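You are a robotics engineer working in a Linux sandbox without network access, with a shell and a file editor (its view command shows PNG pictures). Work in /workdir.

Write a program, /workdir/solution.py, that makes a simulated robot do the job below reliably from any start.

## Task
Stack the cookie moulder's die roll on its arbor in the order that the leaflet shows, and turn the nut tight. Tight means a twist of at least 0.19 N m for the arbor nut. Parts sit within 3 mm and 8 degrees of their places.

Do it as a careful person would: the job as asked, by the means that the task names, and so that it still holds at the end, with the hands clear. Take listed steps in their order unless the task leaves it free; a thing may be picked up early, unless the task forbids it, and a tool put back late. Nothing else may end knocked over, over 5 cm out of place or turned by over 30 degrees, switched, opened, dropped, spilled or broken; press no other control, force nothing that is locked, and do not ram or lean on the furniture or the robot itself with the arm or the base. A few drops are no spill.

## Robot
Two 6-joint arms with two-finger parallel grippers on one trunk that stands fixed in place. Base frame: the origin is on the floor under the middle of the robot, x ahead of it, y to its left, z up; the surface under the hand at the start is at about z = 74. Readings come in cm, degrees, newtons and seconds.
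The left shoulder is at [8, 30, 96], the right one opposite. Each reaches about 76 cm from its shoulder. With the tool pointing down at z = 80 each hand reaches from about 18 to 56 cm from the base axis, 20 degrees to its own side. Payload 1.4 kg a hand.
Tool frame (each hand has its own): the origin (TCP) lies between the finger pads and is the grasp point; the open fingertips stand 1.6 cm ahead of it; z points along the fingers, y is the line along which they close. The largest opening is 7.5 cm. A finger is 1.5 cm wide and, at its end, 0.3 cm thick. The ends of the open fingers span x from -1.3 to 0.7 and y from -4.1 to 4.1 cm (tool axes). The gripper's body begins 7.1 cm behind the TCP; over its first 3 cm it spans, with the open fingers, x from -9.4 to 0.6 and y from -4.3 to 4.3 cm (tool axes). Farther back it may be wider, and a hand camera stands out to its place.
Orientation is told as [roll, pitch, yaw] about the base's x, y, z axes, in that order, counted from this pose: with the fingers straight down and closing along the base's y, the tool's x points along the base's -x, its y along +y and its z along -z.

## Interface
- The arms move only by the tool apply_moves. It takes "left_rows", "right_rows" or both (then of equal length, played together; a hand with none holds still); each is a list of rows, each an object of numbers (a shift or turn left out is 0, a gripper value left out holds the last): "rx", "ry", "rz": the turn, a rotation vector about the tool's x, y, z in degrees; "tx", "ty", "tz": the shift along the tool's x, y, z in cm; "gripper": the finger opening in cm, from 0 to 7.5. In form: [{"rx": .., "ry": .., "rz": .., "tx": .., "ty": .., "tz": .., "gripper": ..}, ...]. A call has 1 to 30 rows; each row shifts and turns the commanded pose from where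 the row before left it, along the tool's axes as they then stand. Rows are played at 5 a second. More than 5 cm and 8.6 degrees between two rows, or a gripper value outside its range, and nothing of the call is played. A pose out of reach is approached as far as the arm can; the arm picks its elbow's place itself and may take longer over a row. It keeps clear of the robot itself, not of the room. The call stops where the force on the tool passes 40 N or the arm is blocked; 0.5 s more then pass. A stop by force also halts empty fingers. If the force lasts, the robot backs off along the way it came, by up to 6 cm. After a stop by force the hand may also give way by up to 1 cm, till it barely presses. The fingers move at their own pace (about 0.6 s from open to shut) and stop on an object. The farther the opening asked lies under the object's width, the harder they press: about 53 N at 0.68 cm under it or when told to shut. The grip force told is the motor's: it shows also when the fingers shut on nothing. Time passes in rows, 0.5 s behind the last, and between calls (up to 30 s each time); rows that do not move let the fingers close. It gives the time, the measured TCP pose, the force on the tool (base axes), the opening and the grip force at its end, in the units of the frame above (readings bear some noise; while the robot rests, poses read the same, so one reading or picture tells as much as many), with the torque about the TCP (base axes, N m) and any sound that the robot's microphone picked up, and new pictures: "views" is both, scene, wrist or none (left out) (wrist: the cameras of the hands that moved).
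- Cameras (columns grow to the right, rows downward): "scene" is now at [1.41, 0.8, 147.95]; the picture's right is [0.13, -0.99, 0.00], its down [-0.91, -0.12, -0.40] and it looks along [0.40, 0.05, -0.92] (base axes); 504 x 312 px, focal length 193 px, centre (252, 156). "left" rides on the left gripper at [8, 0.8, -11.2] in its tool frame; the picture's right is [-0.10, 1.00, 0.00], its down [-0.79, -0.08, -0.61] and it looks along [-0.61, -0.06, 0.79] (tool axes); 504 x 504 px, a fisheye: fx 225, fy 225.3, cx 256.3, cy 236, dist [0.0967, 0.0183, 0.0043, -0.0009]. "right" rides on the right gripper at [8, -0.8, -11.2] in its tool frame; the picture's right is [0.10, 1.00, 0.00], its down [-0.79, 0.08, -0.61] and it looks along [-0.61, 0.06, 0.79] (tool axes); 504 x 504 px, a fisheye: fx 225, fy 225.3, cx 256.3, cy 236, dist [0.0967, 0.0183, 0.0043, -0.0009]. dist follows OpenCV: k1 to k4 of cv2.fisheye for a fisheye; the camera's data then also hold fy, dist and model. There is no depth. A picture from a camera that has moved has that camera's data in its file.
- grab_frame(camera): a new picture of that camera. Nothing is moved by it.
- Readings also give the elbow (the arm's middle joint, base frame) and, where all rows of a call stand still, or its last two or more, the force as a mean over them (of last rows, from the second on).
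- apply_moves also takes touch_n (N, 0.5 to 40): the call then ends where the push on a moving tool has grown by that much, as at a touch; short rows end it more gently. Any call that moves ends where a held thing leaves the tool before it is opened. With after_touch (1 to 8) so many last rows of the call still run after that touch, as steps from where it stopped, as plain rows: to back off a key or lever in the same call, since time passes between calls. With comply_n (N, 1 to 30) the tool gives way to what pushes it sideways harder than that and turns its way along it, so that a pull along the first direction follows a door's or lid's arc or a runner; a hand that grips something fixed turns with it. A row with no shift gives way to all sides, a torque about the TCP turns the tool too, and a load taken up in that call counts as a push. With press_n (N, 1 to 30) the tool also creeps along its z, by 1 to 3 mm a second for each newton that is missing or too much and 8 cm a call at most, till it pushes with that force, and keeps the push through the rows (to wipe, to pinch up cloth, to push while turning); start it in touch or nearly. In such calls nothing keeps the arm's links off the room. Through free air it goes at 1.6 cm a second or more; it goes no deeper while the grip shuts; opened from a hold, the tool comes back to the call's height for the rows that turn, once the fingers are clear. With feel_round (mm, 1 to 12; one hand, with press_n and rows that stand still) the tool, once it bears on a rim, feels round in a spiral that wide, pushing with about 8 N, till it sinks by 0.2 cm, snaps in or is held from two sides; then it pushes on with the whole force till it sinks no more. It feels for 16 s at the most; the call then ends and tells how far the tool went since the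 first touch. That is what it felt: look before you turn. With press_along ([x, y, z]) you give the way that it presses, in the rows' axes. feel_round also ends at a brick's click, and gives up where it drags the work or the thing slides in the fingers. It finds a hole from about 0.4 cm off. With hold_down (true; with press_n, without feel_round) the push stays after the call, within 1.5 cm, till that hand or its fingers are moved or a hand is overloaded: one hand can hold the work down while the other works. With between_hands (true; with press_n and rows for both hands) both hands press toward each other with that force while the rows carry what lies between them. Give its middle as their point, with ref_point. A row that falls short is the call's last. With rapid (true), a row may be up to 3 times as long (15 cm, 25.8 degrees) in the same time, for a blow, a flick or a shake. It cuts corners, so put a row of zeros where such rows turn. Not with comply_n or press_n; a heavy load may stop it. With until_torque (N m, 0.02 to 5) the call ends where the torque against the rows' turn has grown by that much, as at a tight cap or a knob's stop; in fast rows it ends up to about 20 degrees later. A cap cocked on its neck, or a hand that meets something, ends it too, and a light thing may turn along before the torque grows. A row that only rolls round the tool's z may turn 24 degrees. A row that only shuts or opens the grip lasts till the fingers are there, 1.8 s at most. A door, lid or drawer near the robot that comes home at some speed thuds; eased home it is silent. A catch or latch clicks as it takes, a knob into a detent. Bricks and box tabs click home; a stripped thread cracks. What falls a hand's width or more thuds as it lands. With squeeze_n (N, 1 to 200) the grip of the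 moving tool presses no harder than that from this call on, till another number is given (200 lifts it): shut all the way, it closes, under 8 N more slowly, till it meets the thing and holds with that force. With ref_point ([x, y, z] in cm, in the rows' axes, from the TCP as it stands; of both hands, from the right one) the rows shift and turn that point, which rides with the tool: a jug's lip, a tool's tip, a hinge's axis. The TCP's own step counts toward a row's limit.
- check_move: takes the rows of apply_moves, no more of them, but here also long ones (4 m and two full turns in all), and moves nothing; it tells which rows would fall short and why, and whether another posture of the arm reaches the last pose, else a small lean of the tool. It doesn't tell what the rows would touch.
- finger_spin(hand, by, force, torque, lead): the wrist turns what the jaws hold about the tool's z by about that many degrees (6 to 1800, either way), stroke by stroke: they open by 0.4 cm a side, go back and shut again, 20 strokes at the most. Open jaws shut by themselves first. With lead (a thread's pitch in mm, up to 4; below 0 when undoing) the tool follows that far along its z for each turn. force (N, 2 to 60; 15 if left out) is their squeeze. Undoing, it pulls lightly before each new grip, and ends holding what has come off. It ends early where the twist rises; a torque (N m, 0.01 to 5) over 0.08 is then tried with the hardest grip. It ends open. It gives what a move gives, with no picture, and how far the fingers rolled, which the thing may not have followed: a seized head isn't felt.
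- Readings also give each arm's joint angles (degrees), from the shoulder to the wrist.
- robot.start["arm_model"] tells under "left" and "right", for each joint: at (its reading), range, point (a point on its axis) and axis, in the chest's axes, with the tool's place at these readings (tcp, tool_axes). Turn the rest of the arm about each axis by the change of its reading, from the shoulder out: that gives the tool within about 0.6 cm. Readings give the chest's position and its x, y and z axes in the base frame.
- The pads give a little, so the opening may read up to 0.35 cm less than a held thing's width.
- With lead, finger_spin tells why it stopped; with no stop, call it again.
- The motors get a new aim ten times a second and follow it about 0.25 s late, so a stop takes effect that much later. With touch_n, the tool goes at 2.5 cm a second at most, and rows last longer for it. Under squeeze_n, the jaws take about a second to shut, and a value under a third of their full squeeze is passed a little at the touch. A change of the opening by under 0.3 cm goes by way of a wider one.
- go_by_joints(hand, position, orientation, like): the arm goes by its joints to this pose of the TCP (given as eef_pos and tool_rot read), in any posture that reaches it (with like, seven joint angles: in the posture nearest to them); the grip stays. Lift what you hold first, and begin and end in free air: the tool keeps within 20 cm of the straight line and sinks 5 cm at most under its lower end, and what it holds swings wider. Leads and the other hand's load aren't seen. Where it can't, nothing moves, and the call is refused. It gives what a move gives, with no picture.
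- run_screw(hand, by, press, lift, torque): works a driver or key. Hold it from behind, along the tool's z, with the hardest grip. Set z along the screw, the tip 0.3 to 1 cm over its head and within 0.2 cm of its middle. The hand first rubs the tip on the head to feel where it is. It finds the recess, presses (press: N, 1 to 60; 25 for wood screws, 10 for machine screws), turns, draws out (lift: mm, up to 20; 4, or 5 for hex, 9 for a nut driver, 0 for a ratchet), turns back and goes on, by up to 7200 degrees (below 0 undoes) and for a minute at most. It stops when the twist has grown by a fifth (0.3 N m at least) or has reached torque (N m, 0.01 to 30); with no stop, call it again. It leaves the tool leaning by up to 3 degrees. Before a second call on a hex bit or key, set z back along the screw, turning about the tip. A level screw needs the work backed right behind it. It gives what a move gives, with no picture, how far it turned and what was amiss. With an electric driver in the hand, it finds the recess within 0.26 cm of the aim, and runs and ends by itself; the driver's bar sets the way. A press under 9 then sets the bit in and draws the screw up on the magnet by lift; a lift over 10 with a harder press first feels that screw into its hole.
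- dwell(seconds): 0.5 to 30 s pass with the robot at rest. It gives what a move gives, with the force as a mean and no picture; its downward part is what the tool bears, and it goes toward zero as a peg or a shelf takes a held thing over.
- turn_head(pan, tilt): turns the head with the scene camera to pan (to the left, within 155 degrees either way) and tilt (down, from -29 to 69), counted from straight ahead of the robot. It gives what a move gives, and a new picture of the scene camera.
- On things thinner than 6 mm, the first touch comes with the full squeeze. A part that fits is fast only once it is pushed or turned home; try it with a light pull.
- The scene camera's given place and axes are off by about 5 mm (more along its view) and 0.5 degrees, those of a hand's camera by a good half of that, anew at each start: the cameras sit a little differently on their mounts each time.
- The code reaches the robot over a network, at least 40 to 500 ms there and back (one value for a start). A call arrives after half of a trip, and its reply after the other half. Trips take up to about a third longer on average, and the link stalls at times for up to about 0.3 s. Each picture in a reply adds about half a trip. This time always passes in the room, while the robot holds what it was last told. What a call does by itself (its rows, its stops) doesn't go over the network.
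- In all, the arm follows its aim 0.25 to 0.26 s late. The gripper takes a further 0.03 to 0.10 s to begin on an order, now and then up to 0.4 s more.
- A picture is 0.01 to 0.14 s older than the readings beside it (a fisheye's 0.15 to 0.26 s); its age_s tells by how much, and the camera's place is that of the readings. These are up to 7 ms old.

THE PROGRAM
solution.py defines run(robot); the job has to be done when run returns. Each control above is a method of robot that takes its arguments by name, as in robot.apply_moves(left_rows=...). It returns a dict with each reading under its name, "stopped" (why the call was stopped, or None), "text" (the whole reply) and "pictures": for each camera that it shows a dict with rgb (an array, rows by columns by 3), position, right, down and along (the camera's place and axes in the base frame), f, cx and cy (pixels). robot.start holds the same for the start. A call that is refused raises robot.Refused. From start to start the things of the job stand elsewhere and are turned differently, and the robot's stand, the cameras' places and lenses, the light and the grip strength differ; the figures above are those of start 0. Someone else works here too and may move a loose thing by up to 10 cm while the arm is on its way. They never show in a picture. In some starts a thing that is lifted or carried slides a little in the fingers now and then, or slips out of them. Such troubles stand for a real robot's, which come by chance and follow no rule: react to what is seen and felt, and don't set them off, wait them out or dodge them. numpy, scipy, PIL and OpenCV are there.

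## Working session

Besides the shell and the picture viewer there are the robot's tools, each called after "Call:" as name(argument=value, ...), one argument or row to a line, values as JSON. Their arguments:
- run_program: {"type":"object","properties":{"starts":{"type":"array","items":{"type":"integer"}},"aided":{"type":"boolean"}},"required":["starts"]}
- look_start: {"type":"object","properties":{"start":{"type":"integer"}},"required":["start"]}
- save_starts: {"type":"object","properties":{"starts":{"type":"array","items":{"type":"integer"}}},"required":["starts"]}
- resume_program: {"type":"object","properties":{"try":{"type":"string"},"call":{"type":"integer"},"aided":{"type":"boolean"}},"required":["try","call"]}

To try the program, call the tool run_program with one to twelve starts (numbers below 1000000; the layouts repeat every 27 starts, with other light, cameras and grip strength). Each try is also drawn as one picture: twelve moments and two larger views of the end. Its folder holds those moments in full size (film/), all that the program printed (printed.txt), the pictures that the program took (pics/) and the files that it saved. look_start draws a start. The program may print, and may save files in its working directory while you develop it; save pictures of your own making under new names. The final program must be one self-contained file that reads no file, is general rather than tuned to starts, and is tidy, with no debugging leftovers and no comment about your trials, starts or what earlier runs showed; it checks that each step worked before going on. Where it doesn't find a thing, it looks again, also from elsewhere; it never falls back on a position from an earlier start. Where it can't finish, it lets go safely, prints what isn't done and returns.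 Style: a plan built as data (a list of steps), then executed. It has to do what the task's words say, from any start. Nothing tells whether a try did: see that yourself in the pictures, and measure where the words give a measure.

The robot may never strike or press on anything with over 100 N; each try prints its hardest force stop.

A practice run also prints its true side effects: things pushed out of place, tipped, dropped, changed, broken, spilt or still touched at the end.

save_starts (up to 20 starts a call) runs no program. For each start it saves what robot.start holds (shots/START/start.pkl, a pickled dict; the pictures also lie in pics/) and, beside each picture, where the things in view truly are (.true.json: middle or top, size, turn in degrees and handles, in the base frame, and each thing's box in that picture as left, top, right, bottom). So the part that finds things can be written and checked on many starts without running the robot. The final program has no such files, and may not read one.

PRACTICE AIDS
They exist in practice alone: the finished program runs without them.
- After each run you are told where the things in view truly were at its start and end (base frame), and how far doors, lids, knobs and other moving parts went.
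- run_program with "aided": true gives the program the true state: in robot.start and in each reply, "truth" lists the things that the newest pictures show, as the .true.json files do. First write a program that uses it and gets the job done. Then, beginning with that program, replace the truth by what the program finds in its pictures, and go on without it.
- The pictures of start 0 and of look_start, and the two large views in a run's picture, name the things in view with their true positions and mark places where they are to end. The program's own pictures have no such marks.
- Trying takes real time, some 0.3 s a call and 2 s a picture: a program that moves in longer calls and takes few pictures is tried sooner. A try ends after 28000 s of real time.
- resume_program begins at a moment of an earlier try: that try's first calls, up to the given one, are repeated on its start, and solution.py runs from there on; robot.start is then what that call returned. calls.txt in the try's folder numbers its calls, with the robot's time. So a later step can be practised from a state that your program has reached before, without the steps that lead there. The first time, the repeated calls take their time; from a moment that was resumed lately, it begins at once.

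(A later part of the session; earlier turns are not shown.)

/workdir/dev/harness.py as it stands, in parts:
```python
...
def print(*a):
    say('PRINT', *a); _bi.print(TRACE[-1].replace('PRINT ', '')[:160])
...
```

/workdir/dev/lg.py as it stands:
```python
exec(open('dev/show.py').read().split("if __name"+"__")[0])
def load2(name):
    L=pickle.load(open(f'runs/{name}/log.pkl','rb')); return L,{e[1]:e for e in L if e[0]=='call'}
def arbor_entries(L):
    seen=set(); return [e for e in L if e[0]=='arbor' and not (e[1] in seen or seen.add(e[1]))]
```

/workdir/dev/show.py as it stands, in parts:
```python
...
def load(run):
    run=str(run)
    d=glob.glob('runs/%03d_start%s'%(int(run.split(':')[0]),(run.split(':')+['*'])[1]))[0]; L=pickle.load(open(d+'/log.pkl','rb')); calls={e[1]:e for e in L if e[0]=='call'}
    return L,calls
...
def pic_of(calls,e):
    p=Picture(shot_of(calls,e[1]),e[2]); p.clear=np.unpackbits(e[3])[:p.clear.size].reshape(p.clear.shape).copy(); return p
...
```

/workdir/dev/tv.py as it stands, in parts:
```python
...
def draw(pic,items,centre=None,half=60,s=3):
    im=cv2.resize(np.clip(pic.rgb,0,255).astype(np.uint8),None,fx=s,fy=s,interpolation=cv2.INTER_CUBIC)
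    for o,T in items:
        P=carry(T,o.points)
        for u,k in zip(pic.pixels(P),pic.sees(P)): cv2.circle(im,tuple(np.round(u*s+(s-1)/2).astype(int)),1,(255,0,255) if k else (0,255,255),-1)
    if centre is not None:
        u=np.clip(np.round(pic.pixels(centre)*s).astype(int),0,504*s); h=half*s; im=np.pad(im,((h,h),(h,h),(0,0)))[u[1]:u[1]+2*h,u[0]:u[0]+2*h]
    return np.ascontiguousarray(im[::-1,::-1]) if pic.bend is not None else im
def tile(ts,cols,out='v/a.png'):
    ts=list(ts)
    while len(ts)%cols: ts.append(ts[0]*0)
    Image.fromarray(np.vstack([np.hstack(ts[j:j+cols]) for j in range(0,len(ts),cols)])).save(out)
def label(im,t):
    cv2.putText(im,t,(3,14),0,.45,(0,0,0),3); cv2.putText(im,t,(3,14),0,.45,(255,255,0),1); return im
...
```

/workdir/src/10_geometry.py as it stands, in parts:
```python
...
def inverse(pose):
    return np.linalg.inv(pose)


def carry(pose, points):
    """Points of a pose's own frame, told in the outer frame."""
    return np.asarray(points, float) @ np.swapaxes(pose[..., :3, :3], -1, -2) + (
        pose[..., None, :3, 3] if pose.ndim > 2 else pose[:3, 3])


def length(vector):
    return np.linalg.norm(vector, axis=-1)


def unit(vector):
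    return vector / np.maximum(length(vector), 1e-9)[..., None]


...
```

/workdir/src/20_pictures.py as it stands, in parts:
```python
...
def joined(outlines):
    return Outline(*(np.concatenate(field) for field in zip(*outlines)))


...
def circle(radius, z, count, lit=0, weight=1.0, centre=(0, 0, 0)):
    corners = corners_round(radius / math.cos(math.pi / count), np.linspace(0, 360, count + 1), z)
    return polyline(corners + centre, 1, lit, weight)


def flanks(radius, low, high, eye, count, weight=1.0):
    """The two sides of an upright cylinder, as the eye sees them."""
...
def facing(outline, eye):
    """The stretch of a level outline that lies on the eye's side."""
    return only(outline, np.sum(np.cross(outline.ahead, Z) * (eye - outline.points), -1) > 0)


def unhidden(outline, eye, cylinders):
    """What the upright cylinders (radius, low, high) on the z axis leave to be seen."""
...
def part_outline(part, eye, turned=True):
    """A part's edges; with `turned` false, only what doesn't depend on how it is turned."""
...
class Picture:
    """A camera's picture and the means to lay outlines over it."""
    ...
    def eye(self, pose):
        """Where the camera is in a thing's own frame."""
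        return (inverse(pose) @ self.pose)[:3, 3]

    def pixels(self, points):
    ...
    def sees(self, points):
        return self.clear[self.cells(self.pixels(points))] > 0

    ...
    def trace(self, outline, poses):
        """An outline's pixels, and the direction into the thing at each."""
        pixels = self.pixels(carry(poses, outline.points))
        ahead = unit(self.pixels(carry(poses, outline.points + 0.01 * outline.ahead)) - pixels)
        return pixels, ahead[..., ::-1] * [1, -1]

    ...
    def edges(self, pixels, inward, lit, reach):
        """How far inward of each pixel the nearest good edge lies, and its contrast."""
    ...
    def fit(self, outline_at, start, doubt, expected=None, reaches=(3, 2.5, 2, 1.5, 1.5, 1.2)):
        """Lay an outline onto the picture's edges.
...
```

```bash
cd /workdir; for s in 277 288 289 292; do echo == $s; awk '/STEP 12/{f=1} /STEP 13/{f=0} f' runs/019_start$s/trace.txt | grep -E 'PICK|fit arbor|settle|PRINT|SET|glide 1 .* 9[3-5]\.[0-9]\] err .* w 3' | grep -v 'fit arbor True' | awk '/not on the arbor/{exit} {print}' | sed -E 's/ F \[.*//; s/ [0-9]+s +/ /' | awk '/glide/{if(g++>1)next} !/glide/{g=0} {print}' | cut -c1-110; done
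```

```text
== 277
#228 PICK arbor nut [ 27.01 -13.67] right cost 5.38 az 67.85 tilt 25 5.56
#231 fit arbor nut 0.87 d [ 0.1  -0.21 -0.33] [ 0.3 -0.  -0. ]
#233 fit arbor nut 0.89 d [-0.07  0.13  0.03] [0.1 0.  0. ]
#235 settle 1 [ 26.8 -14.3  75.9] err [ 0.01  0.05 -0.05] [ 0.4  0.1 -0.2]
#239 fit arbor nut 0.85 d [-0.17 -0.13  0.37] [-0.6  0.5  0. ]
#239 fit arbor False 0.83 tip d [-0.03  0.01 -0.  ] [-0.3 -0.2  0. ]
#240 glide 1 [46.  -3.3 95.9] err [-0.12 -0.11 -0.44] [-0.6  1.   0.1]
#243 settle 3 [46.  -3.3 95.7] err [ 0.   -0.05 -0.03] [-0.1 -0.1  0.2]
#244 glide 1 [46.  -3.3 94.4] err [0.14 0.01 1.14] [ 0.6 -1.1 -0. ]
#245 glide 1 [46.  -3.3 94.4] err [0.18 0.15 1.09] [ 0.7 -1.1 -0. ]
#249 PRINT put on the part of panel 10: the nut does not go onto the stud
#253 fit arbor nut 0.87 d [-0.14 -0.1   0.07] [-0.4  0.5 -0. ]
#253 fit arbor False 0.78 tip d [-0.16 -0.17  0.15] [ 0.4 -0.3 -0. ]
#254 glide 1 [46.1 -3.2 95.9] err [-0.22 -0.03 -0.4 ] [-0.5  0.9  0.1]
#261 settle 7 [46.1 -3.2 95.7] err [-0.02  0.01  0.04] [ 0.1  0.1 -0.1]
#262 glide 1 [46.1 -3.2 94.4] err [0.01 0.02 1.08] [ 0.7 -0.9 -0.1]
#263 glide 1 [46.1 -3.2 94.4] err [0.06 0.03 0.99] [ 0.6 -1.   0. ]
#267 PRINT put on the part of panel 10: the nut does not go onto the stud
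#269 SET DOWN
#275 PICK arbor nut [ 44.76 -22.67] right cost 4.43 az 10.71 tilt 30 5.56
#278 fit arbor nut 0.92 d [ 0.61 -0.01 -0.34] [ 0.1 -0.3 -0. ]
#280 fit arbor nut 0.91 d [-0.04 -0.14  0.09] [0.1 0.  0. ]
#283 settle 2 [ 44.7 -22.9  76. ] err [-0.08  0.06 -0.06] [-0.1 -0.   0.3]
#287 fit arbor nut 0.89 d [-0.24 -0.17  0.26] [-0.6  0.4  0. ]
#287 fit arbor False 0.83 tip d [ 0.11  0.17 -0.09] [-0.1  0.2  0.1]
#291 settle 3 [45.9 -3.4 95.8] err [ 0.02 -0.04  0.01] [-0.   0.  -0.1]
#292 glide 1 [45.9 -3.4 94.5] err [-0.15 -0.1   0.29] [-0.2  0.   0.1]
#297 fit arbor False 0.70 tip d [ 0.1  -0.24  0.09] [ 0.1  0.2 -0.1]
== 288
#228 PICK arbor nut [38.29 -7.57] right cost 4.57 az 34.78 tilt 30 5.56
#231 fit arbor nut 0.84 d [-0.23  0.34 -0.04] [-0.1 -0.2 -0. ]
#233 fit arbor nut 0.87 d [ 0.19  0.17 -0.15] [-0.  -0.7  0. ]
#236 settle 2 [37.7 -7.4 76.1] err [-0.08 -0.04 -0.14] [-0.5  0.   0.2]
#240 fit arbor nut 0.87 d [-0.22 -0.12  0.34] [ 0.5  0.6 -0. ]
#240 fit arbor False 0.56 tip d [-0.03  0.    0.08] [ 0.2 -0.1  0. ]
#241 glide 1 [47.2 -3.6 95.9] err [-0.11 -0.18 -0.28] [-0.5  0.5 -0.1]
#249 settle 8 [47.2 -3.6 95.7] err [0.06 0.07 0.4 ] [ 0.3 -0.1 -0.3]
#250 glide 1 [47.2 -3.6 94.4] err [0.45 0.35 0.89] [ 0.9 -1.6 -0.1]
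#251 glide 1 [47.2 -3.6 94.4] err [0.46 0.31 0.89] [ 1.  -1.5 -0.1]
#255 PRINT put on the part of panel 10: the nut does not go onto the stud
#259 fit arbor nut 0.91 d [-0.15 -0.13  0.08] [-0.   0.4 -0. ]
#259 fit arbor False 0.63 tip d [-0.17  0.02  0.02] [ 0.3 -0.4  0. ]
#260 glide 1 [47.3 -3.5 95.8] err [-0.07 -0.2  -0.36] [-0.6  0.6  0.1]
#262 settle 2 [47.3 -3.5 95.6] err [-0.06  0.02 -0.  ] [0.1 0.2 0.1]
#263 glide 1 [47.3 -3.5 94.3] err [0.37 0.22 0.97] [ 0.7 -1.   0.1]
#264 glide 1 [47.3 -3.5 94.3] err [0.42 0.26 0.97] [ 0.8 -1.2 -0.1]
#268 PRINT put on the part of panel 10: the nut does not go onto the stud
#270 SET DOWN
#277 PICK arbor nut [ 44.17 -17.82] right cost 4.39 az 17.70 tilt 30 5.56
#280 fit arbor nut 0.90 d [ 0.02  0.27 -0.42] [-0.2 -0.   0. ]
#282 fit arbor nut 0.93 d [0.19 0.08 0.01] [-0.2 -0.1  0. ]
#285 settle 2 [ 43.8 -17.7  75.8] err [-0.17  0.02 -0.06] [-0.   0.1  0.2]
#289 fit arbor nut 0.91 d [-0.18 -0.16  0.38] [-0.3  0.3  0. ]
#289 fit arbor False 0.73 tip d [ 0.09  0.1  -0.14] [-0.1  0.5  0.2]
#290 glide 1 [47.1 -3.6 95.9] err [-0.04 -0.12  0.03] [-0.3  0.3 -0. ]
#298 settle 8 [47.1 -3.6 95.7] err [-0.   -0.07  0.01] [-0.1  0.2 -0.2]
#299 glide 1 [47.1 -3.6 94.4] err [-0.15 -0.11  0.34] [-0.4  0.4  0.2]
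#304 fit arbor False 0.70 tip d [ 0.12 -0.05  0.07] [-0.6  0.1 -0.4]
== 289
#235 PICK arbor nut [ 51.6  -24.83] right cost 4.41 az 6.46 tilt 30 5.56
#238 fit arbor nut 0.88 d [-0.37  0.2  -0.24] [-0.2  0.   0. ]
#240 fit arbor nut 0.88 d [-0.06  0.03  0.08] [-0.2  0.1 -0. ]
#243 settle 2 [ 50.5 -24.7  76.1] err [-0.28 -0.01 -0.18] [-0.1  0.3  0.1]
#247 fit arbor nut 0.92 d [-0.33 -0.24  0.31] [-0.6  0.4  0. ]
#247 fit arbor False 0.71 tip d [-0.14  0.07  0.05] [ 0.3 -0.3  0.2]
#248 glide 1 [47.3 -4.7 95.9] err [-0.18 -0.17 -0.22] [-0.1  0.5 -0.1]
#256 settle 8 [47.3 -4.7 95.7] err [0.05 0.06 0.08] [-0.1 -0.4  0.3]
#257 glide 1 [47.3 -4.7 94.4] err [0.55 0.28 1.01] [ 0.8 -1.5 -0. ]
#258 glide 1 [47.3 -4.7 94.4] err [0.57 0.28 1.01] [ 1.1 -1.8 -0.1]
#262 PRINT put on the part of panel 10: the nut does not go onto the stud
#266 fit arbor nut 0.92 d [-0.17 -0.12  0.08] [-0.5  0.7  0. ]
#266 fit arbor False 0.72 tip d [ 0.09 -0.15 -0.01] [ 0.  -0.1 -0.1]
#267 glide 1 [47.4 -4.6 95.8] err [-0.39 -0.18 -0.44] [-0.8  1.3  0.1]
#275 settle 8 [47.4 -4.6 95.6] err [0.03 0.1  0.03] [-0.1 -0.2 -0. ]
#276 glide 1 [47.4 -4.6 94.3] err [0.49 0.3  1.07] [ 0.9 -1.7  0.1]
#277 glide 1 [47.4 -4.6 94.3] err [0.48 0.3  1.07] [ 1.  -1.7 -0.1]
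#281 PRINT put on the part of panel 10: the nut does not go onto the stud
#283 SET DOWN
#292 fit arbor False 0.86 tip d [-0.09  0.28 -0.05] [-0.2  0.5  0.4]
#292 PICK arbor nut [31.98  8.04] right cost 4.39 az 55.67 tilt 30 5.56
#295 fit arbor nut 0.86 d [0.28 1.   0.02] [ 0.3 -0.2  0. ]
#297 fit arbor nut 0.86 d [0.02 0.05 0.05] [ 0.3 -0.   0. ]
#300 settle 2 [31.9  8.6 76.3] err [ 0.   -0.01  0.01] [ 0.1  0.1 -0.1]
#304 fit arbor nut 0.89 d [-0.23 -0.12  0.39] [-0.   0.3 -0. ]
#304 fit arbor False 0.69 tip d [ 0.19 -0.19 -0.02] [ 0.1 -0.1 -0.4]
#313 settle 8 [47.4 -4.7 95.8] err [-0.2   0.07 -0.29] [-0.1  0.4  0.1]
#314 glide 1 [47.4 -4.7 94.5] err [-0.16 -0.09  0.39] [-0.1  0.4 -0. ]
#319 fit arbor False 0.72 tip d [0.06 0.03 0.05] [-0.3  0.2 -0.1]
== 292
#218 PICK arbor nut [42.09  4.58] right cost 5.84 az 43.78 tilt 30 5.56
#221 fit arbor nut 0.91 d [-0.01  0.36  0.09] [ 0.6 -0.3 -0. ]
#223 fit arbor nut 0.88 d [-0.05  0.05  0.08] [ 0.2 -0.2 -0. ]
#226 settle 2 [41.6  4.6 76.4] err [ 0.08  0.06 -0.06] [ 0.  -0.2 -0.2]
#230 fit arbor nut 0.89 d [-0.11 -0.07  0.21] [-0.4  0.1  0. ]
#230 fit arbor False 0.67 tip d [ 0.09 -0.16 -0.03] [ 0.1 -0.1 -0.1]
#239 settle 8 [47.1 -4.5 95.9] err [0.12 0.1  0.05] [ 0.2 -0.1  0. ]
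#240 glide 1 [47.1 -4.5 94.6] err [0.22 0.19 1.07] [ 0.9 -1.2 -0.2]
#241 glide 1 [47.1 -4.5 94.6] err [0.25 0.17 0.96] [ 0.9 -1.1 -0.1]
#245 PRINT put on the part of panel 10: the nut does not go onto the stud
#249 fit arbor nut 0.92 d [-0.23 -0.16  0.12] [-0.6  1.1  0. ]
#249 fit arbor False 0.73 tip d [-0.2   0.01  0.09] [ 0.3 -0.3  0.5]
#251 fit arbor nut 0.89 d [-0.17 -0.12  0.09] [-0.2  0.4 -0. ]
#251 fit arbor False 0.69 tip d [0.03 0.03 0.05] [ 0.1  0.  -0.2]
#252 glide 1 [47.5 -4.2 95.9] err [-0.27 -0.16 -0.11] [-0.5  0.9 -0.1]
#260 settle 8 [47.5 -4.2 95.7] err [-0.13 -0.06 -0.1 ] [-0.2  0.2  0.2]
#261 glide 1 [47.5 -4.2 94.4] err [0.41 0.27 1.04] [ 0.6 -1.2 -0.2]
#262 glide 1 [47.5 -4.2 94.4] err [0.81 0.32 0.37] [ 1.  -1.9  0.1]
#267 fit arbor False 0.84 tip d [ 0.1  -0.04  0.06] [-0.4  0.1 -0.2]
#269 fit arbor False 0.88 tip d [ 0.07  0.03 -0.24] [-0.4  0.2 -0. ]
#271 fit arbor False 0.77 tip d [-0.37  0.22  0.19] [ 0.2 -0.   0.1]
```

```bash
cd /workdir; python3 dev/show.py 19 292:230 292:251 289:247 277:239 -H 48 -s 7 -c 2
```

```text
(no output)
```

View /workdir/v/a.png

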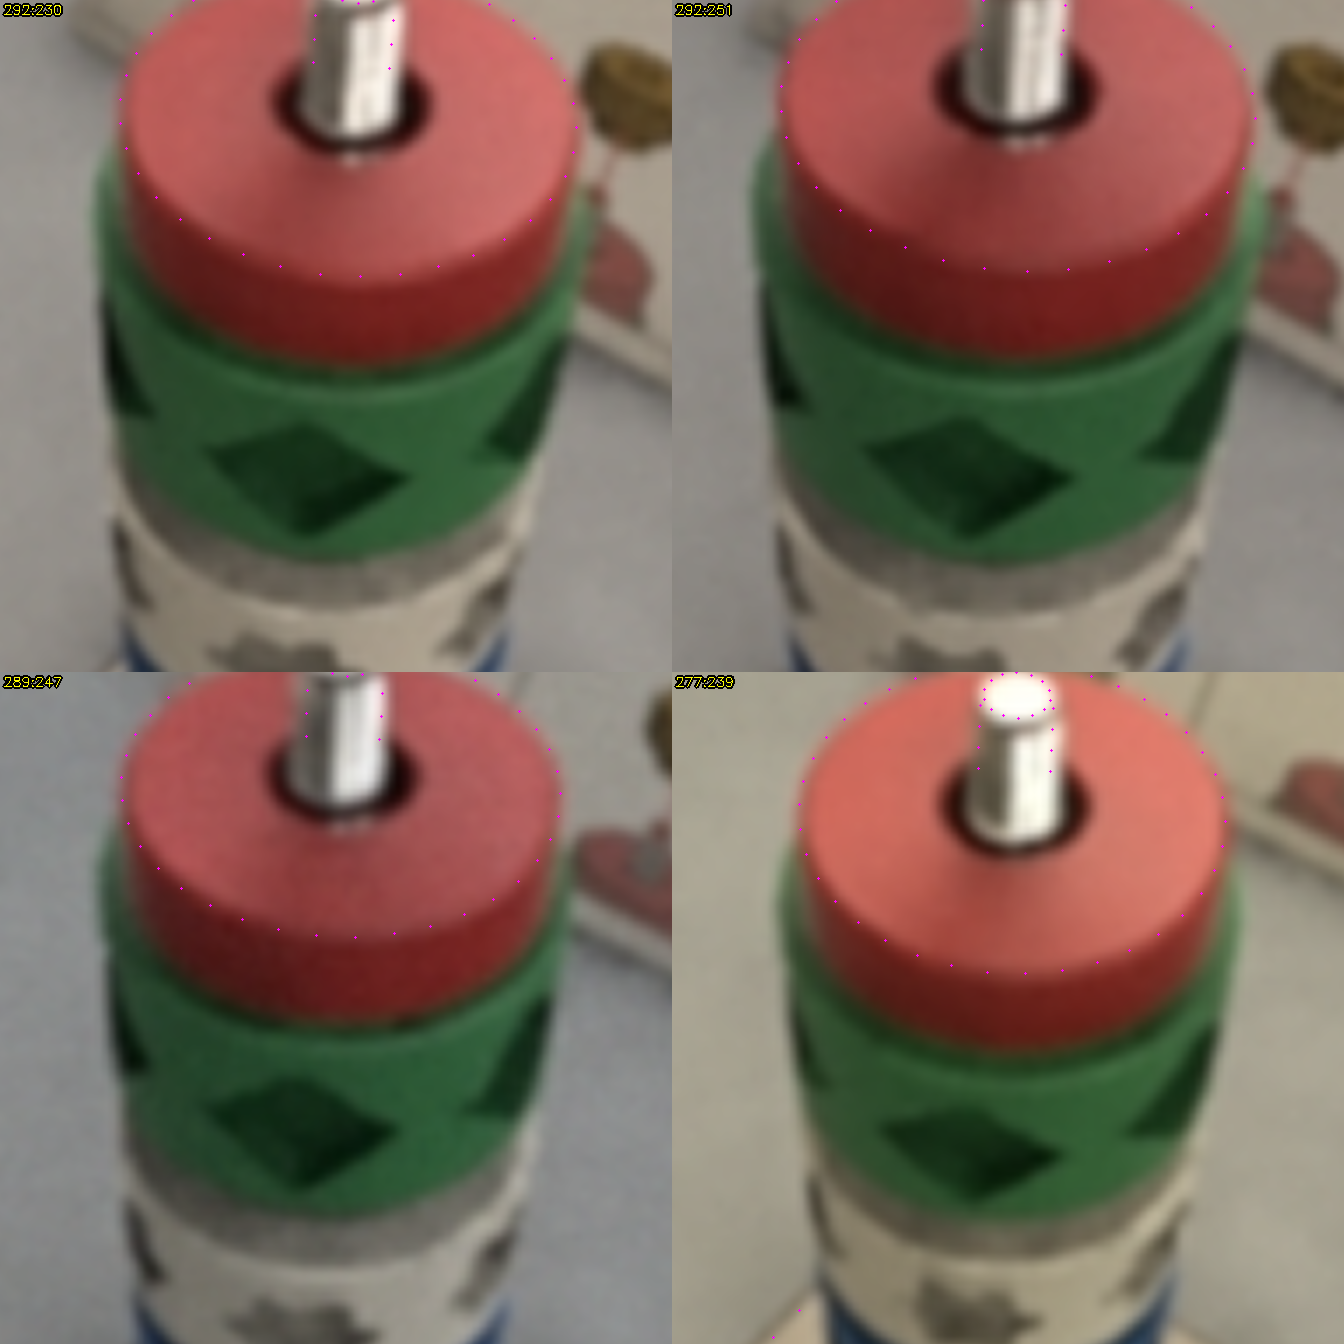

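```bash
cd /workdir; cat > dev/t35.py <<'EOF'
exec(open('dev/lg.py').read())
tiles=[]
for tag in sys.argv[1:]:
    run,s,n=tag.split(':'); L,calls=load2(f'{int(run):03d}_start{s}')
    e=[e for e in L if e[0]=='part' and e[1]==int(n)][0]; p=pic_of(calls,e); T=e[6][0]; part=PARTS[e[4]]
    im=draw(p,[],carry(T,part.height/2*Z-0.8*Z),44,8)
    im2=draw(p,[(part_outline(part,p.eye(T)),T)],carry(T,part.height/2*Z-0.8*Z),44,8)
    m=(im!=im2).any(-1).astype(np.uint8); m=cv2.dilate(m,np.ones((3,3))); im[m>0]=(0,0,255)
    tiles.append(label(im,tag+' '+str(p.eye(T).round(1))))
tile(tiles,2)
EOF
python3 dev/t35.py 19:292:230 19:292:251 19:289:247 19:277:239
```

```text
(no output)
```

View /workdir/v/a.png

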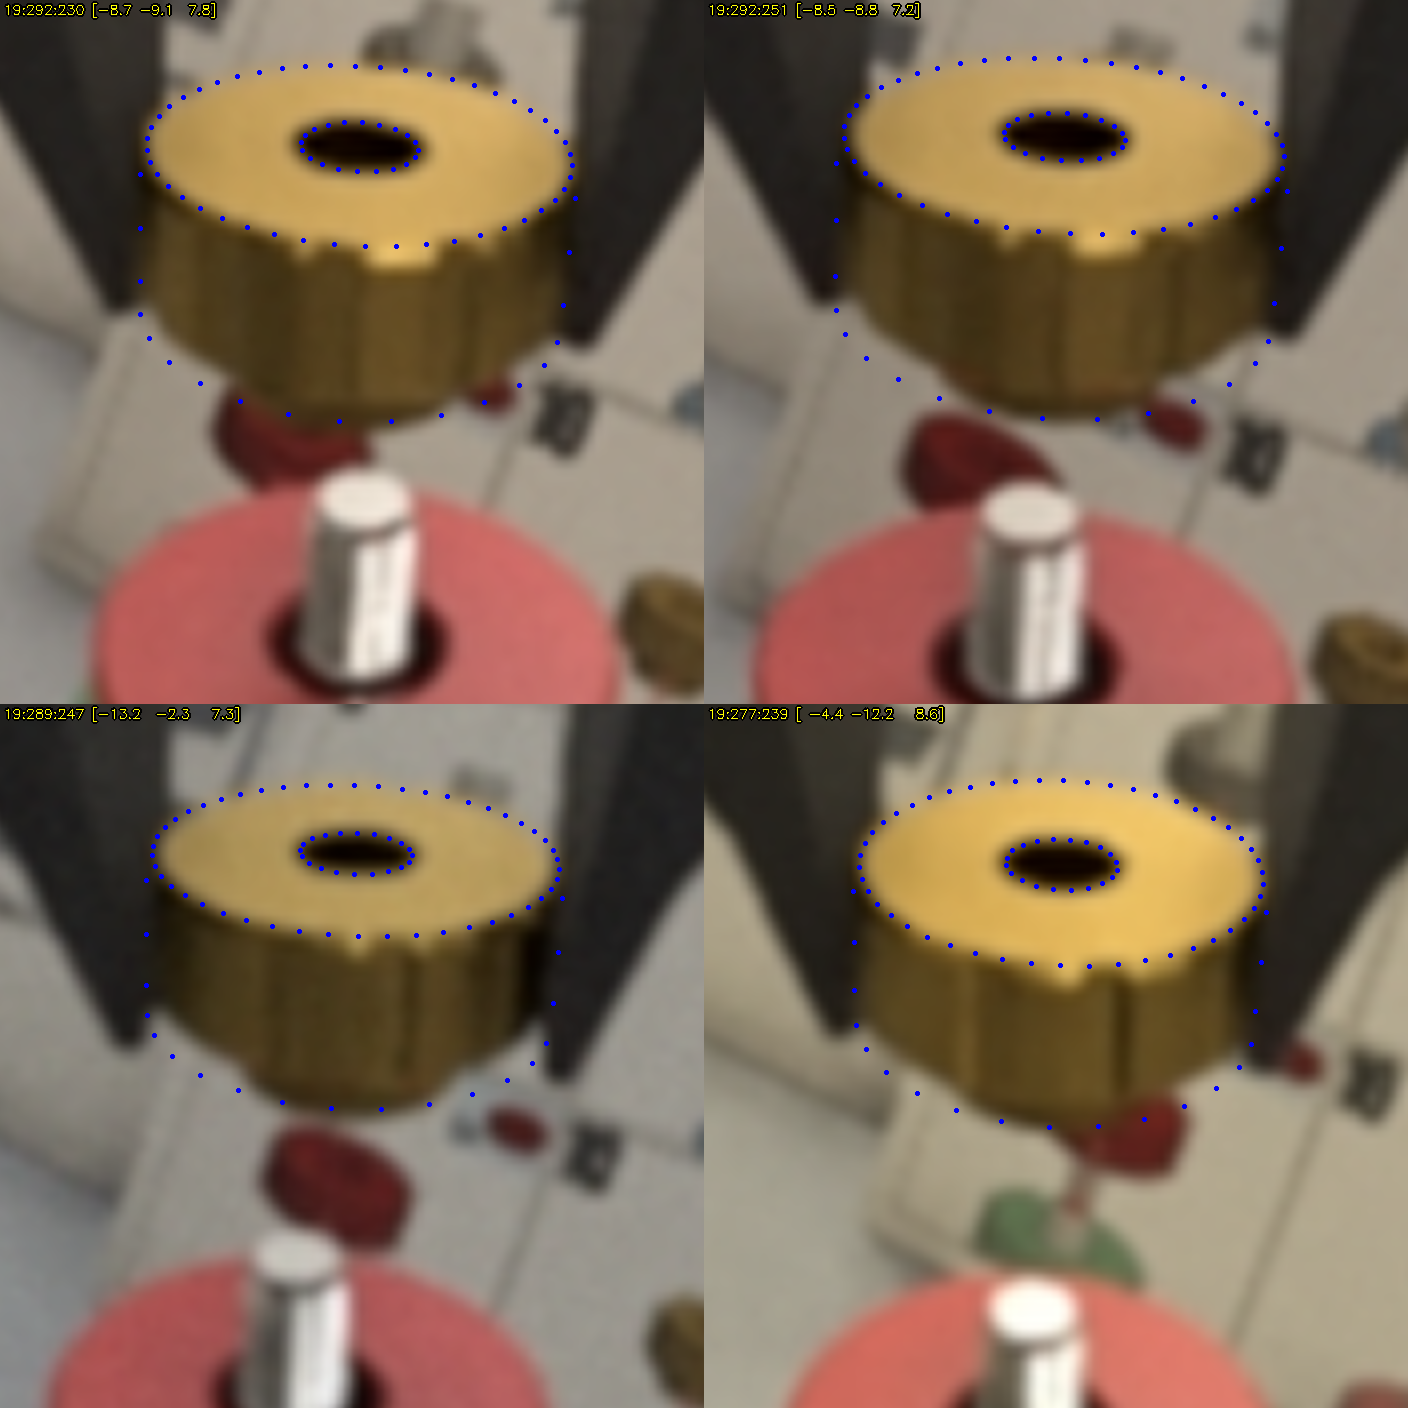

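```bash
cd /workdir; python3 -c "
import json
for t in json.load(open('shots/1000/pics/000_scene.true.json'))['things'][:9]: print(t['name'],t['size'])"; cat > dev/t36.py <<'EOF'
exec(open('dev/lg.py').read())
import os
def nut_entries():
    out=[]
    for name in sorted(os.listdir('runs')):
        if name[:3] not in ('014','016','019'): continue
        L,calls=load2(name); arb={e[1]:e for e in L if e[0]=='arbor'}
        es=[e for e in L if e[0]=='part' and e[4]=='arbor nut']
        state=[e for e in L if e[0]=='state'][-1][3]
        for e in es:
            T=e[6][0]; kind='seat' if np.allclose(e[5],state['arbor']) else 'held' if T[2,3]>85 else 'loose'
            out.append((name,e[1],kind,pic_of(calls,e),e[5],T,e[6][1]))
    return out
if __name__=='__main__':
    E=nut_entries(); pickle.dump([(a,b,c,p.__dict__,x,T,f) for a,b,c,p,x,T,f in E],open('/tmp/nuts.pkl','wb')); import collections; print(collections.Counter(e[2] for e in E))
EOF
python3 dev/t36.py
```

```text
drive gear [5.7, 5.8, 1.6]
spacer [4.2, 4.2, 1.2]
blue die ring [5.5, 5.6, 3.0]
spacer [4.2, 4.2, 1.2]
white die ring [5.5, 5.6, 3.0]
spacer [4.2, 4.2, 1.2]
green die ring [5.5, 5.6, 3.0]
end collar [5.0, 5.0, 1.4]
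arbor nut [3.4, 3.4, 2.0]
Counter({'seat': 76, 'loose': 60, 'held': 33})
```

```bash
cd /workdir; cat > dev/t37.py <<'EOF'
exec(open('dev/lg.py').read())
E=[]
for a,b,c,d,x,T,f in pickle.load(open('/tmp/nuts.pkl','rb')):
    p=Picture.__new__(Picture); p.__dict__.update(d); E.append((a,b,c,p,x,T,f))
if __name__=='__main__':
    tiles=[]
    for a,b,c,p,x,T,f in [e for e in E if e[2]=='loose' and length(e[3].eye(e[5]))<19][:4]+[e for e in E if e[2]=='seat'][10:15:2]+[e for e in E if e[2]=='held'][:2]:
        im=draw(p,[],carry(T,Z),33,7); tiles.append(label(im,f'{a[4:]}:{b} {c} {p.eye(T).round()}'))
    tile(tiles,3)
EOF
python3 dev/t37.py
```

```text
(no output)
```

View /workdir/v/a.png

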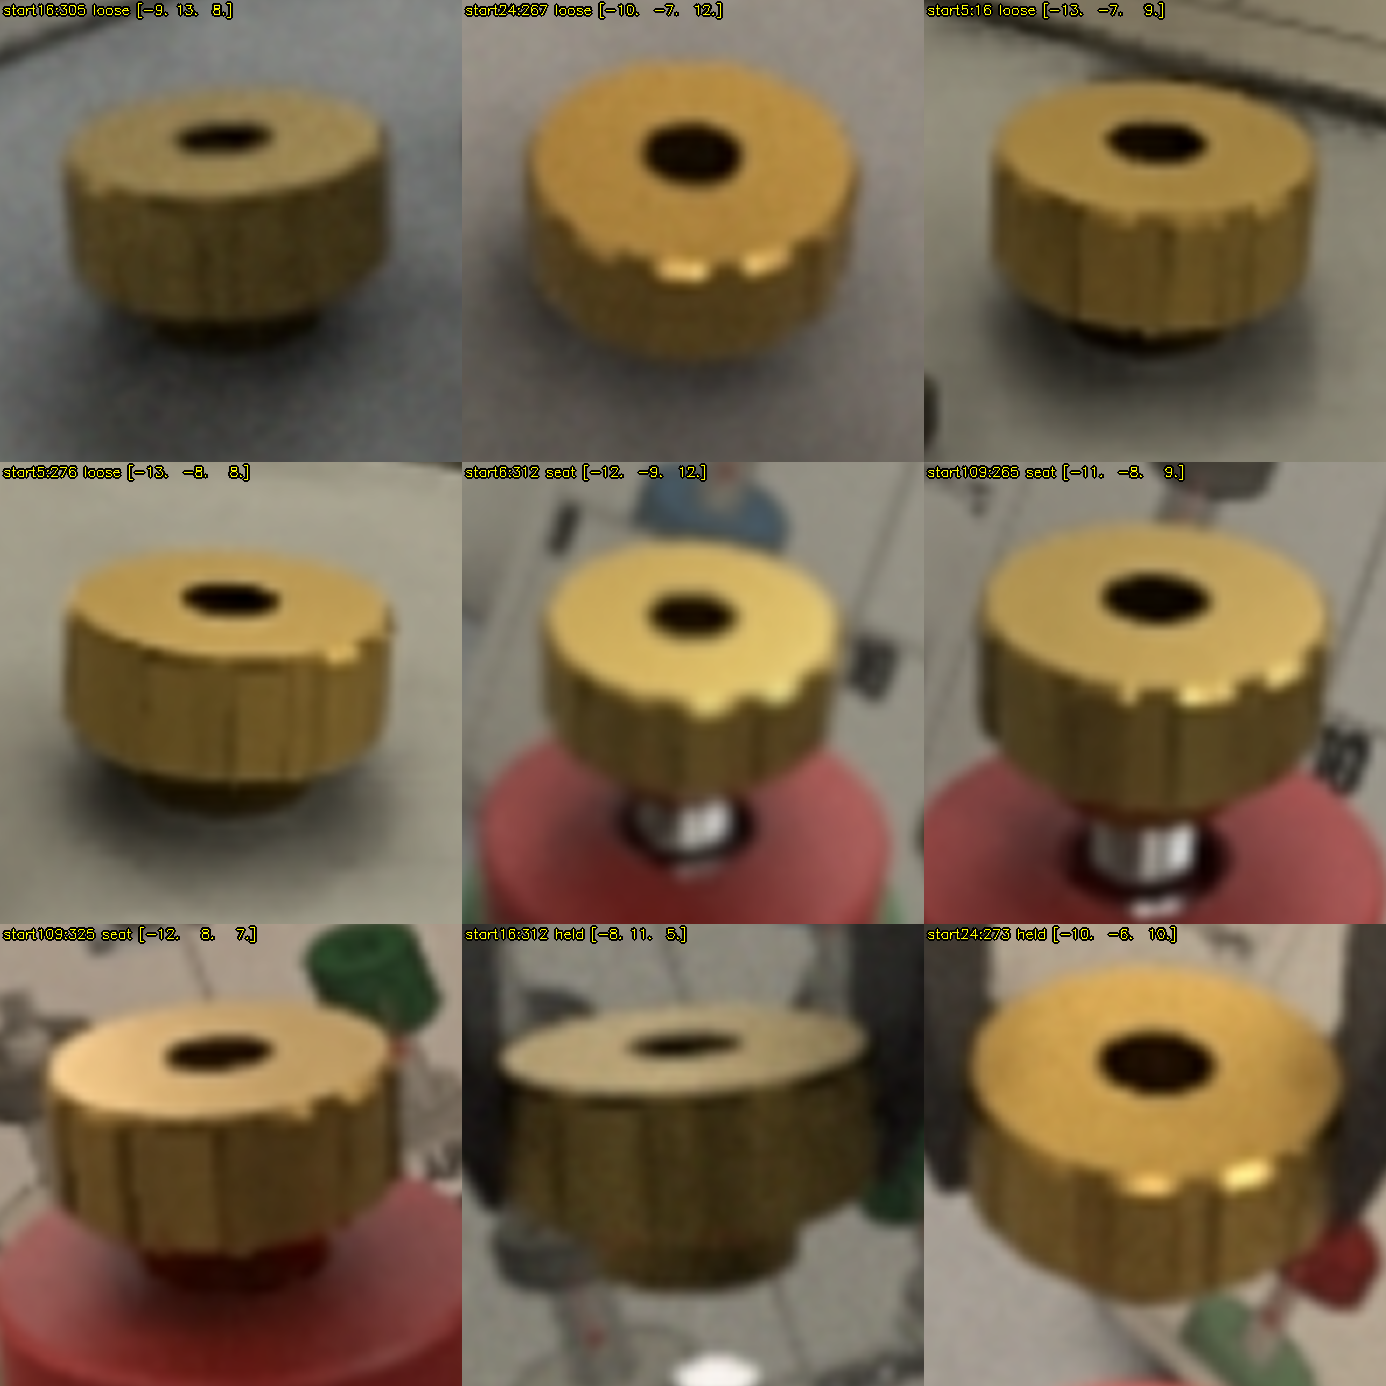

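```bash
cd /workdir; cat > dev/t38.py <<'EOF'
exec(open('dev/t37.py').read().split("if __name"+"__")[0])
S=dict(face=1.63,bore=0.45,radius=1.68,under=0.8,hub=1.1)
def pieces(S,eye):
    hub=unhidden(facing(circle(S['hub'],0,24),eye),eye,[(S['radius'],S['under'],2.0)])
    low=facing(circle(S['radius']-0.03,S['under'],28),eye)
    return dict(face=circle(S['face'],2,48),bore=circle(S['bore'],2,20,-1),radius=flanks(S['radius'],S['under'],1.9,eye,3),under=low,hub=hub)
def resid(p,T,S,k):
    eye=p.eye(T); o=pieces(S,eye)[k]
    if len(o.points)<3: return np.nan
    px,inw=p.trace(o,T); off,con=p.edges(px,inw,o.lit,2.0); ok=(con>0.1)&p.sees(carry(T,o.points))
    d=o.points*[1,1,0]; d=unit(d) if k!='under' else np.tile(Z,(len(d),1))
    sl=np.sum((p.pixels(carry(T,o.points+0.01*d))-px)*inw,-1)/0.01
    if ok.sum()<3: return np.nan
    w=np.abs(sl[ok])**2; r=off[ok]/sl[ok]; i=np.argsort(r); return r[i][np.searchsorted(np.cumsum(w[i]),w.sum()/2)]
for it in range(3):
    R={c:[] for c in ('seat','loose','held')}; los=[]
    for a,b,c,p,x,T,f in E:
        if f<0.7: continue
        F=p.fit(lambda eye:joined([pieces(S,eye)[k] for k in ('face','bore')]),T,(1,1,1,5,5,5),T,(2,1.5,1.2,1.2,1.2)).pose
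        R[c].append([resid(p,F,S,k) for k in S])
        if c=='seat':
            eye=p.eye(x); d=(inverse(x)@F)[:3,3]; los.append((d[:2]@unit(eye[:2]),d[:2]@unit(np.array([-eye[1],eye[0]])),a[4:]))
    for c in R: print(c,np.nanmedian(R[c],0).round(3),np.nanstd(R[c],0).round(3))
    L=np.array([l[:2] for l in los]); print(S,'toward cam / side: mean',L.mean(0).round(3),'sd',L.std(0).round(3))
    m=np.nanmedian(np.concatenate([R[c] for c in R]),0)
    for k,v in zip(S,m): S[k]=round(S[k]+v,3)
EOF
python3 dev/t38.py 2>&1 | grep -v Warn
```

```text
  for c in R: print(c,np.nanmedian(R[c],0).round(3),np.nanstd(R[c],0).round(3))
  var = nanvar(a, axis=axis, dtype=dtype, out=out, ddof=ddof,
seat [-0.    0.04  0.01 -0.07 -0.1 ] [0.   0.02 0.04 0.03 0.08]
loose [-0.    0.03  0.03 -0.08 -0.09] [0.   0.02 0.04 0.02 0.05]
held [-0.    0.03   nan -0.02 -0.08] [0.   0.01  nan 0.04 0.09]
{'face': 1.63, 'bore': 0.45, 'radius': 1.68, 'under': 0.8, 'hub': 1.1} toward cam / side: mean [-0.12  0.01] sd [0.15 0.03]
seat [-0.    0.01  0.    0.01 -0.01] [0.   0.02 0.03 0.02 0.04]
loose [ 0.   -0.    0.01  0.01 -0.01] [0.   0.02 0.03 0.02 0.09]
held [ 0.    0.     nan  0.03 -0.09] [0.01 0.01  nan 0.03 0.03]
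{'face': np.float64(1.628), 'bore': np.float64(0.484), 'radius': np.float64(1.697), 'under': np.float64(0.725), 'hub': np.float64(1.007)} toward cam / side: mean [-0.14  0.01] sd [0.15 0.03]
seat [-0.    0.01 -0.01  0.01  0.01] [0.   0.02 0.03 0.02 0.06]
loose [ 0.   -0.    0.01  0.    0.02] [0.   0.02 0.03 0.02 0.1 ]
held [ 0.   -0.     nan  0.02 -0.06] [0.01 0.01  nan 0.03 0.03]
{'face': np.float64(1.628), 'bore': np.float64(0.487), 'radius': np.float64(1.708), 'under': np.float64(0.739), 'hub': np.float64(0.98)} toward cam / side: mean [-0.14  0.01] sd [0.15 0.03]
```

```bash
cd /workdir; awk -F'[# ]' '$2>=352 && $2<=395' runs/019_start289/trace.txt | grep -v -E 'corr|fit arbor' | cut -c1-330; python3 - <<'EOF'
exec(open('dev/lg.py').read())
L,calls=load2('019_start289')
for e in L:
    if e[0]=='aim' and 366<=e[1]<=373: print(e[1],e[3],'aim',e[4].round(1),'now',e[6].round(1), calls[e[1]][4]['right_joint angles'] if 'right_joint angles' in calls[e[1]][4] else '')
EOF
```

```text
#352 754s   stroke 0 err [-0.11 -0.28 -0.14] [ 0.1  1.1 -0.4] F [ -8.  -10.8   0.2] T [ 0.29 -0.23  0.08] w 3.31
#353 759s   stroke 4.86 err [-0.    0.08  0.03] [0.1 0.2 0.1] F [-8.  -0.8 -1.4] T [-0.04 -0.05 -0.07] w 4.82
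#354 765s   stroke 0 err [-0.14 -0.27 -0.16] [ 0.4  1.  -0.4] F [-7.1 -9.  -0.1] T [0.25 0.01 0.05] w 3.25
#355 770s   stroke 4.86 err [-0.11  0.03  0.  ] [-0.  -0.1 -0.1] F [-8.3 -1.5 -2.3] T [-0.05 -0.08 -0.04] w 4.85
#356 776s   stroke 0 err [-0.13 -0.29 -0.25] [-0.   1.3 -0.4] F [ -7.1 -10.    0.1] T [ 0.32 -0.17  0.09] w 3.31
#357 781s   stroke 4.86 err [-0.    0.05  0.09] [ 0.1  0.1 -0. ] F [-9.7 -2.5 -2.8] T [ 0.   -0.03 -0.08] w 4.82
#358 785s NOTE stopped in row 11 (right hand): the torque grew by the amount asked; the commanded pose is now the measured one ['stopped in row 11 (right hand): the torque grew by the amount asked; the commanded pose is now the measured one']
#359 787s   stroke 4.86 err [0.02 0.14 0.35] [ 0.  -0.6  0.8] F [-6.2 -4.4 -1.7] T [ 0.04 -0.04 -0.05] w 4.85
#361 790s   grip 0.00 3.31 34.80 F [3.  1.4 0. ]
#365 794s TWIST 0.63
#366 796s   stroke 4.86 err [0.07 0.05 0.19] [ 0.2 -0.6  0.6] F [-2.9 -0.8 -0.6] T [ 0.01 -0.04 -0.14] w 4.88
#368 800s   grip 0.00 3.34 35.00 F [3.5 1.9 0.4]
#372 804s TWIST 0.47
#373 806s NOTE None ["right hand out of reach, approached as far as the arm can: row 1 (row 1: the arm can't take that pose from this posture; short by 0.0 cm and 3.0 degrees)"]
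#373 806s PRINT turn the nut tight: the right arm was stopped: out of reach
#373 806s RECOVER {'keep_hold': True}
#375 808s   grip 6.36 6.37 0.00 F [ 0.  -0.6 -0.3]
#375 808s STEP 13 turn the nut tight
#376 812s   sweep right 3 [46.  -5.5 98.7] err [-0.01  0.    0.16] F [-2.2 -0.4 -0.1] w 6.37
#377 813s   SEAT arbor nut 0.86 dh 0.04
#378 815s   grip 4.86 4.86 0.10 F [1.1 1.6 1.8]
#379 817s   sweep right 3 [47.  -4.9 96.9] err [-0.15 -0.07 -0.19] F [7.7 4.9 2.3] w 4.86
#381 820s   glide 1 [47.1 -4.8 94.2] err [-0.11  0.05  0.01] [-0.2  0.2  0.1] F [-0.2 -0.2  1.9] w 4.86
#384 823s   settle 3 [47.1 -4.8 94.1] err [ 0.01  0.   -0.07] [ 0.2  0.1 -0.1] F [-5.8 -3.6 -1.6] w 4.86
#385 826s   stroke 4.86 err [0.16 0.03 0.23] [ 0.1 -0.7 -0.1] F [0.1 0.9 0.1] T [-0.04 -0.04 -0.03] w 4.86
#386 828s NOTE stopped in row 4 (right hand): the torque grew by the amount asked; the commanded pose is now the measured one ['stopped in row 4 (right hand): the torque grew by the amount asked; the commanded pose is now the measured one']
#387 831s   stroke 4.86 err [-0.01 -0.06 -0.16] [0.1 0.9 0.2] F [4.7 2.  2.1] T [-0.07  0.05  0.09] w 4.83
#389 833s   grip 0.00 3.34 35.20 F [7.6 3.3 0.4]
#393 838s TWIST 0.50
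#394 840s NOTE None ["right hand out of reach, approached as far as the arm can: row 1 (row 1: the arm can't take that pose from this posture; short by 0.0 cm and 4.0 degrees)"]
#394 840s PRINT turn the nut tight: the right arm was stopped: out of reach
#394 840s RECOVER {'keep_hold': False}
366 6 aim [ 28.5  23.5  90.9  29.1  75.8 -18.2] now [ 28.6  22.6  91.9  28.1  75.8 -18.2] [28.6, 22.6, 0.0, 91.9, 28.1, 75.8, -18.2]
367 1 aim [ 29.9  21.3  93.5  26.6  81.  -11.7] now [ 29.3  22.5  93.3  26.9  80.  -12.2] [29.4, 22.4, 0.0, 93.3, 26.9, 79.9, -12.3]
368 1 aim [ 29.9  21.3  93.5  26.6  81.  -11.7] now [ 29.6  22.2  93.6  26.6  80.  -12.3] [29.6, 22.2, 0.0, 93.6, 26.6, 80.0, -12.3]
369 1 aim [31.1 20.8 93.5 25.7 85.6 -6.1] now [30.7 22.1 93.7 26.3 84.  -8.1] [30.7, 22.0, 0.0, 93.7, 26.3, 84.1, -8.1]
370 1 aim [32.3 20.7 94.4 25.5 90.2 -0.6] now [31.9 21.9 94.  26.  89.  -2.1] [31.9, 21.9, 0.0, 94.0, 26.0, 89.0, -2.1]
371 1 aim [33.4 20.9 92.7 26.8 94.8  4.9] now [33.  21.9 93.9 26.4 93.1  3.3] [33.0, 21.9, 0.0, 93.9, 26.5, 93.1, 3.3]
372 1 aim [34.6 22.9 91.9 27.9 99.3 10.5] now [34.1 22.3 93.4 27.2 96.9  7.1] [34.0, 22.3, 0.0, 93.4, 27.2, 96.8, 7.1]
373 1 aim [33.9 22.3 93.4 27.2 96.5  6.6] now [33.9 22.3 93.4 27.2 96.5  6.6] [33.9, 22.2, 0.0, 93.4, 27.2, 96.5, 6.6]
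```

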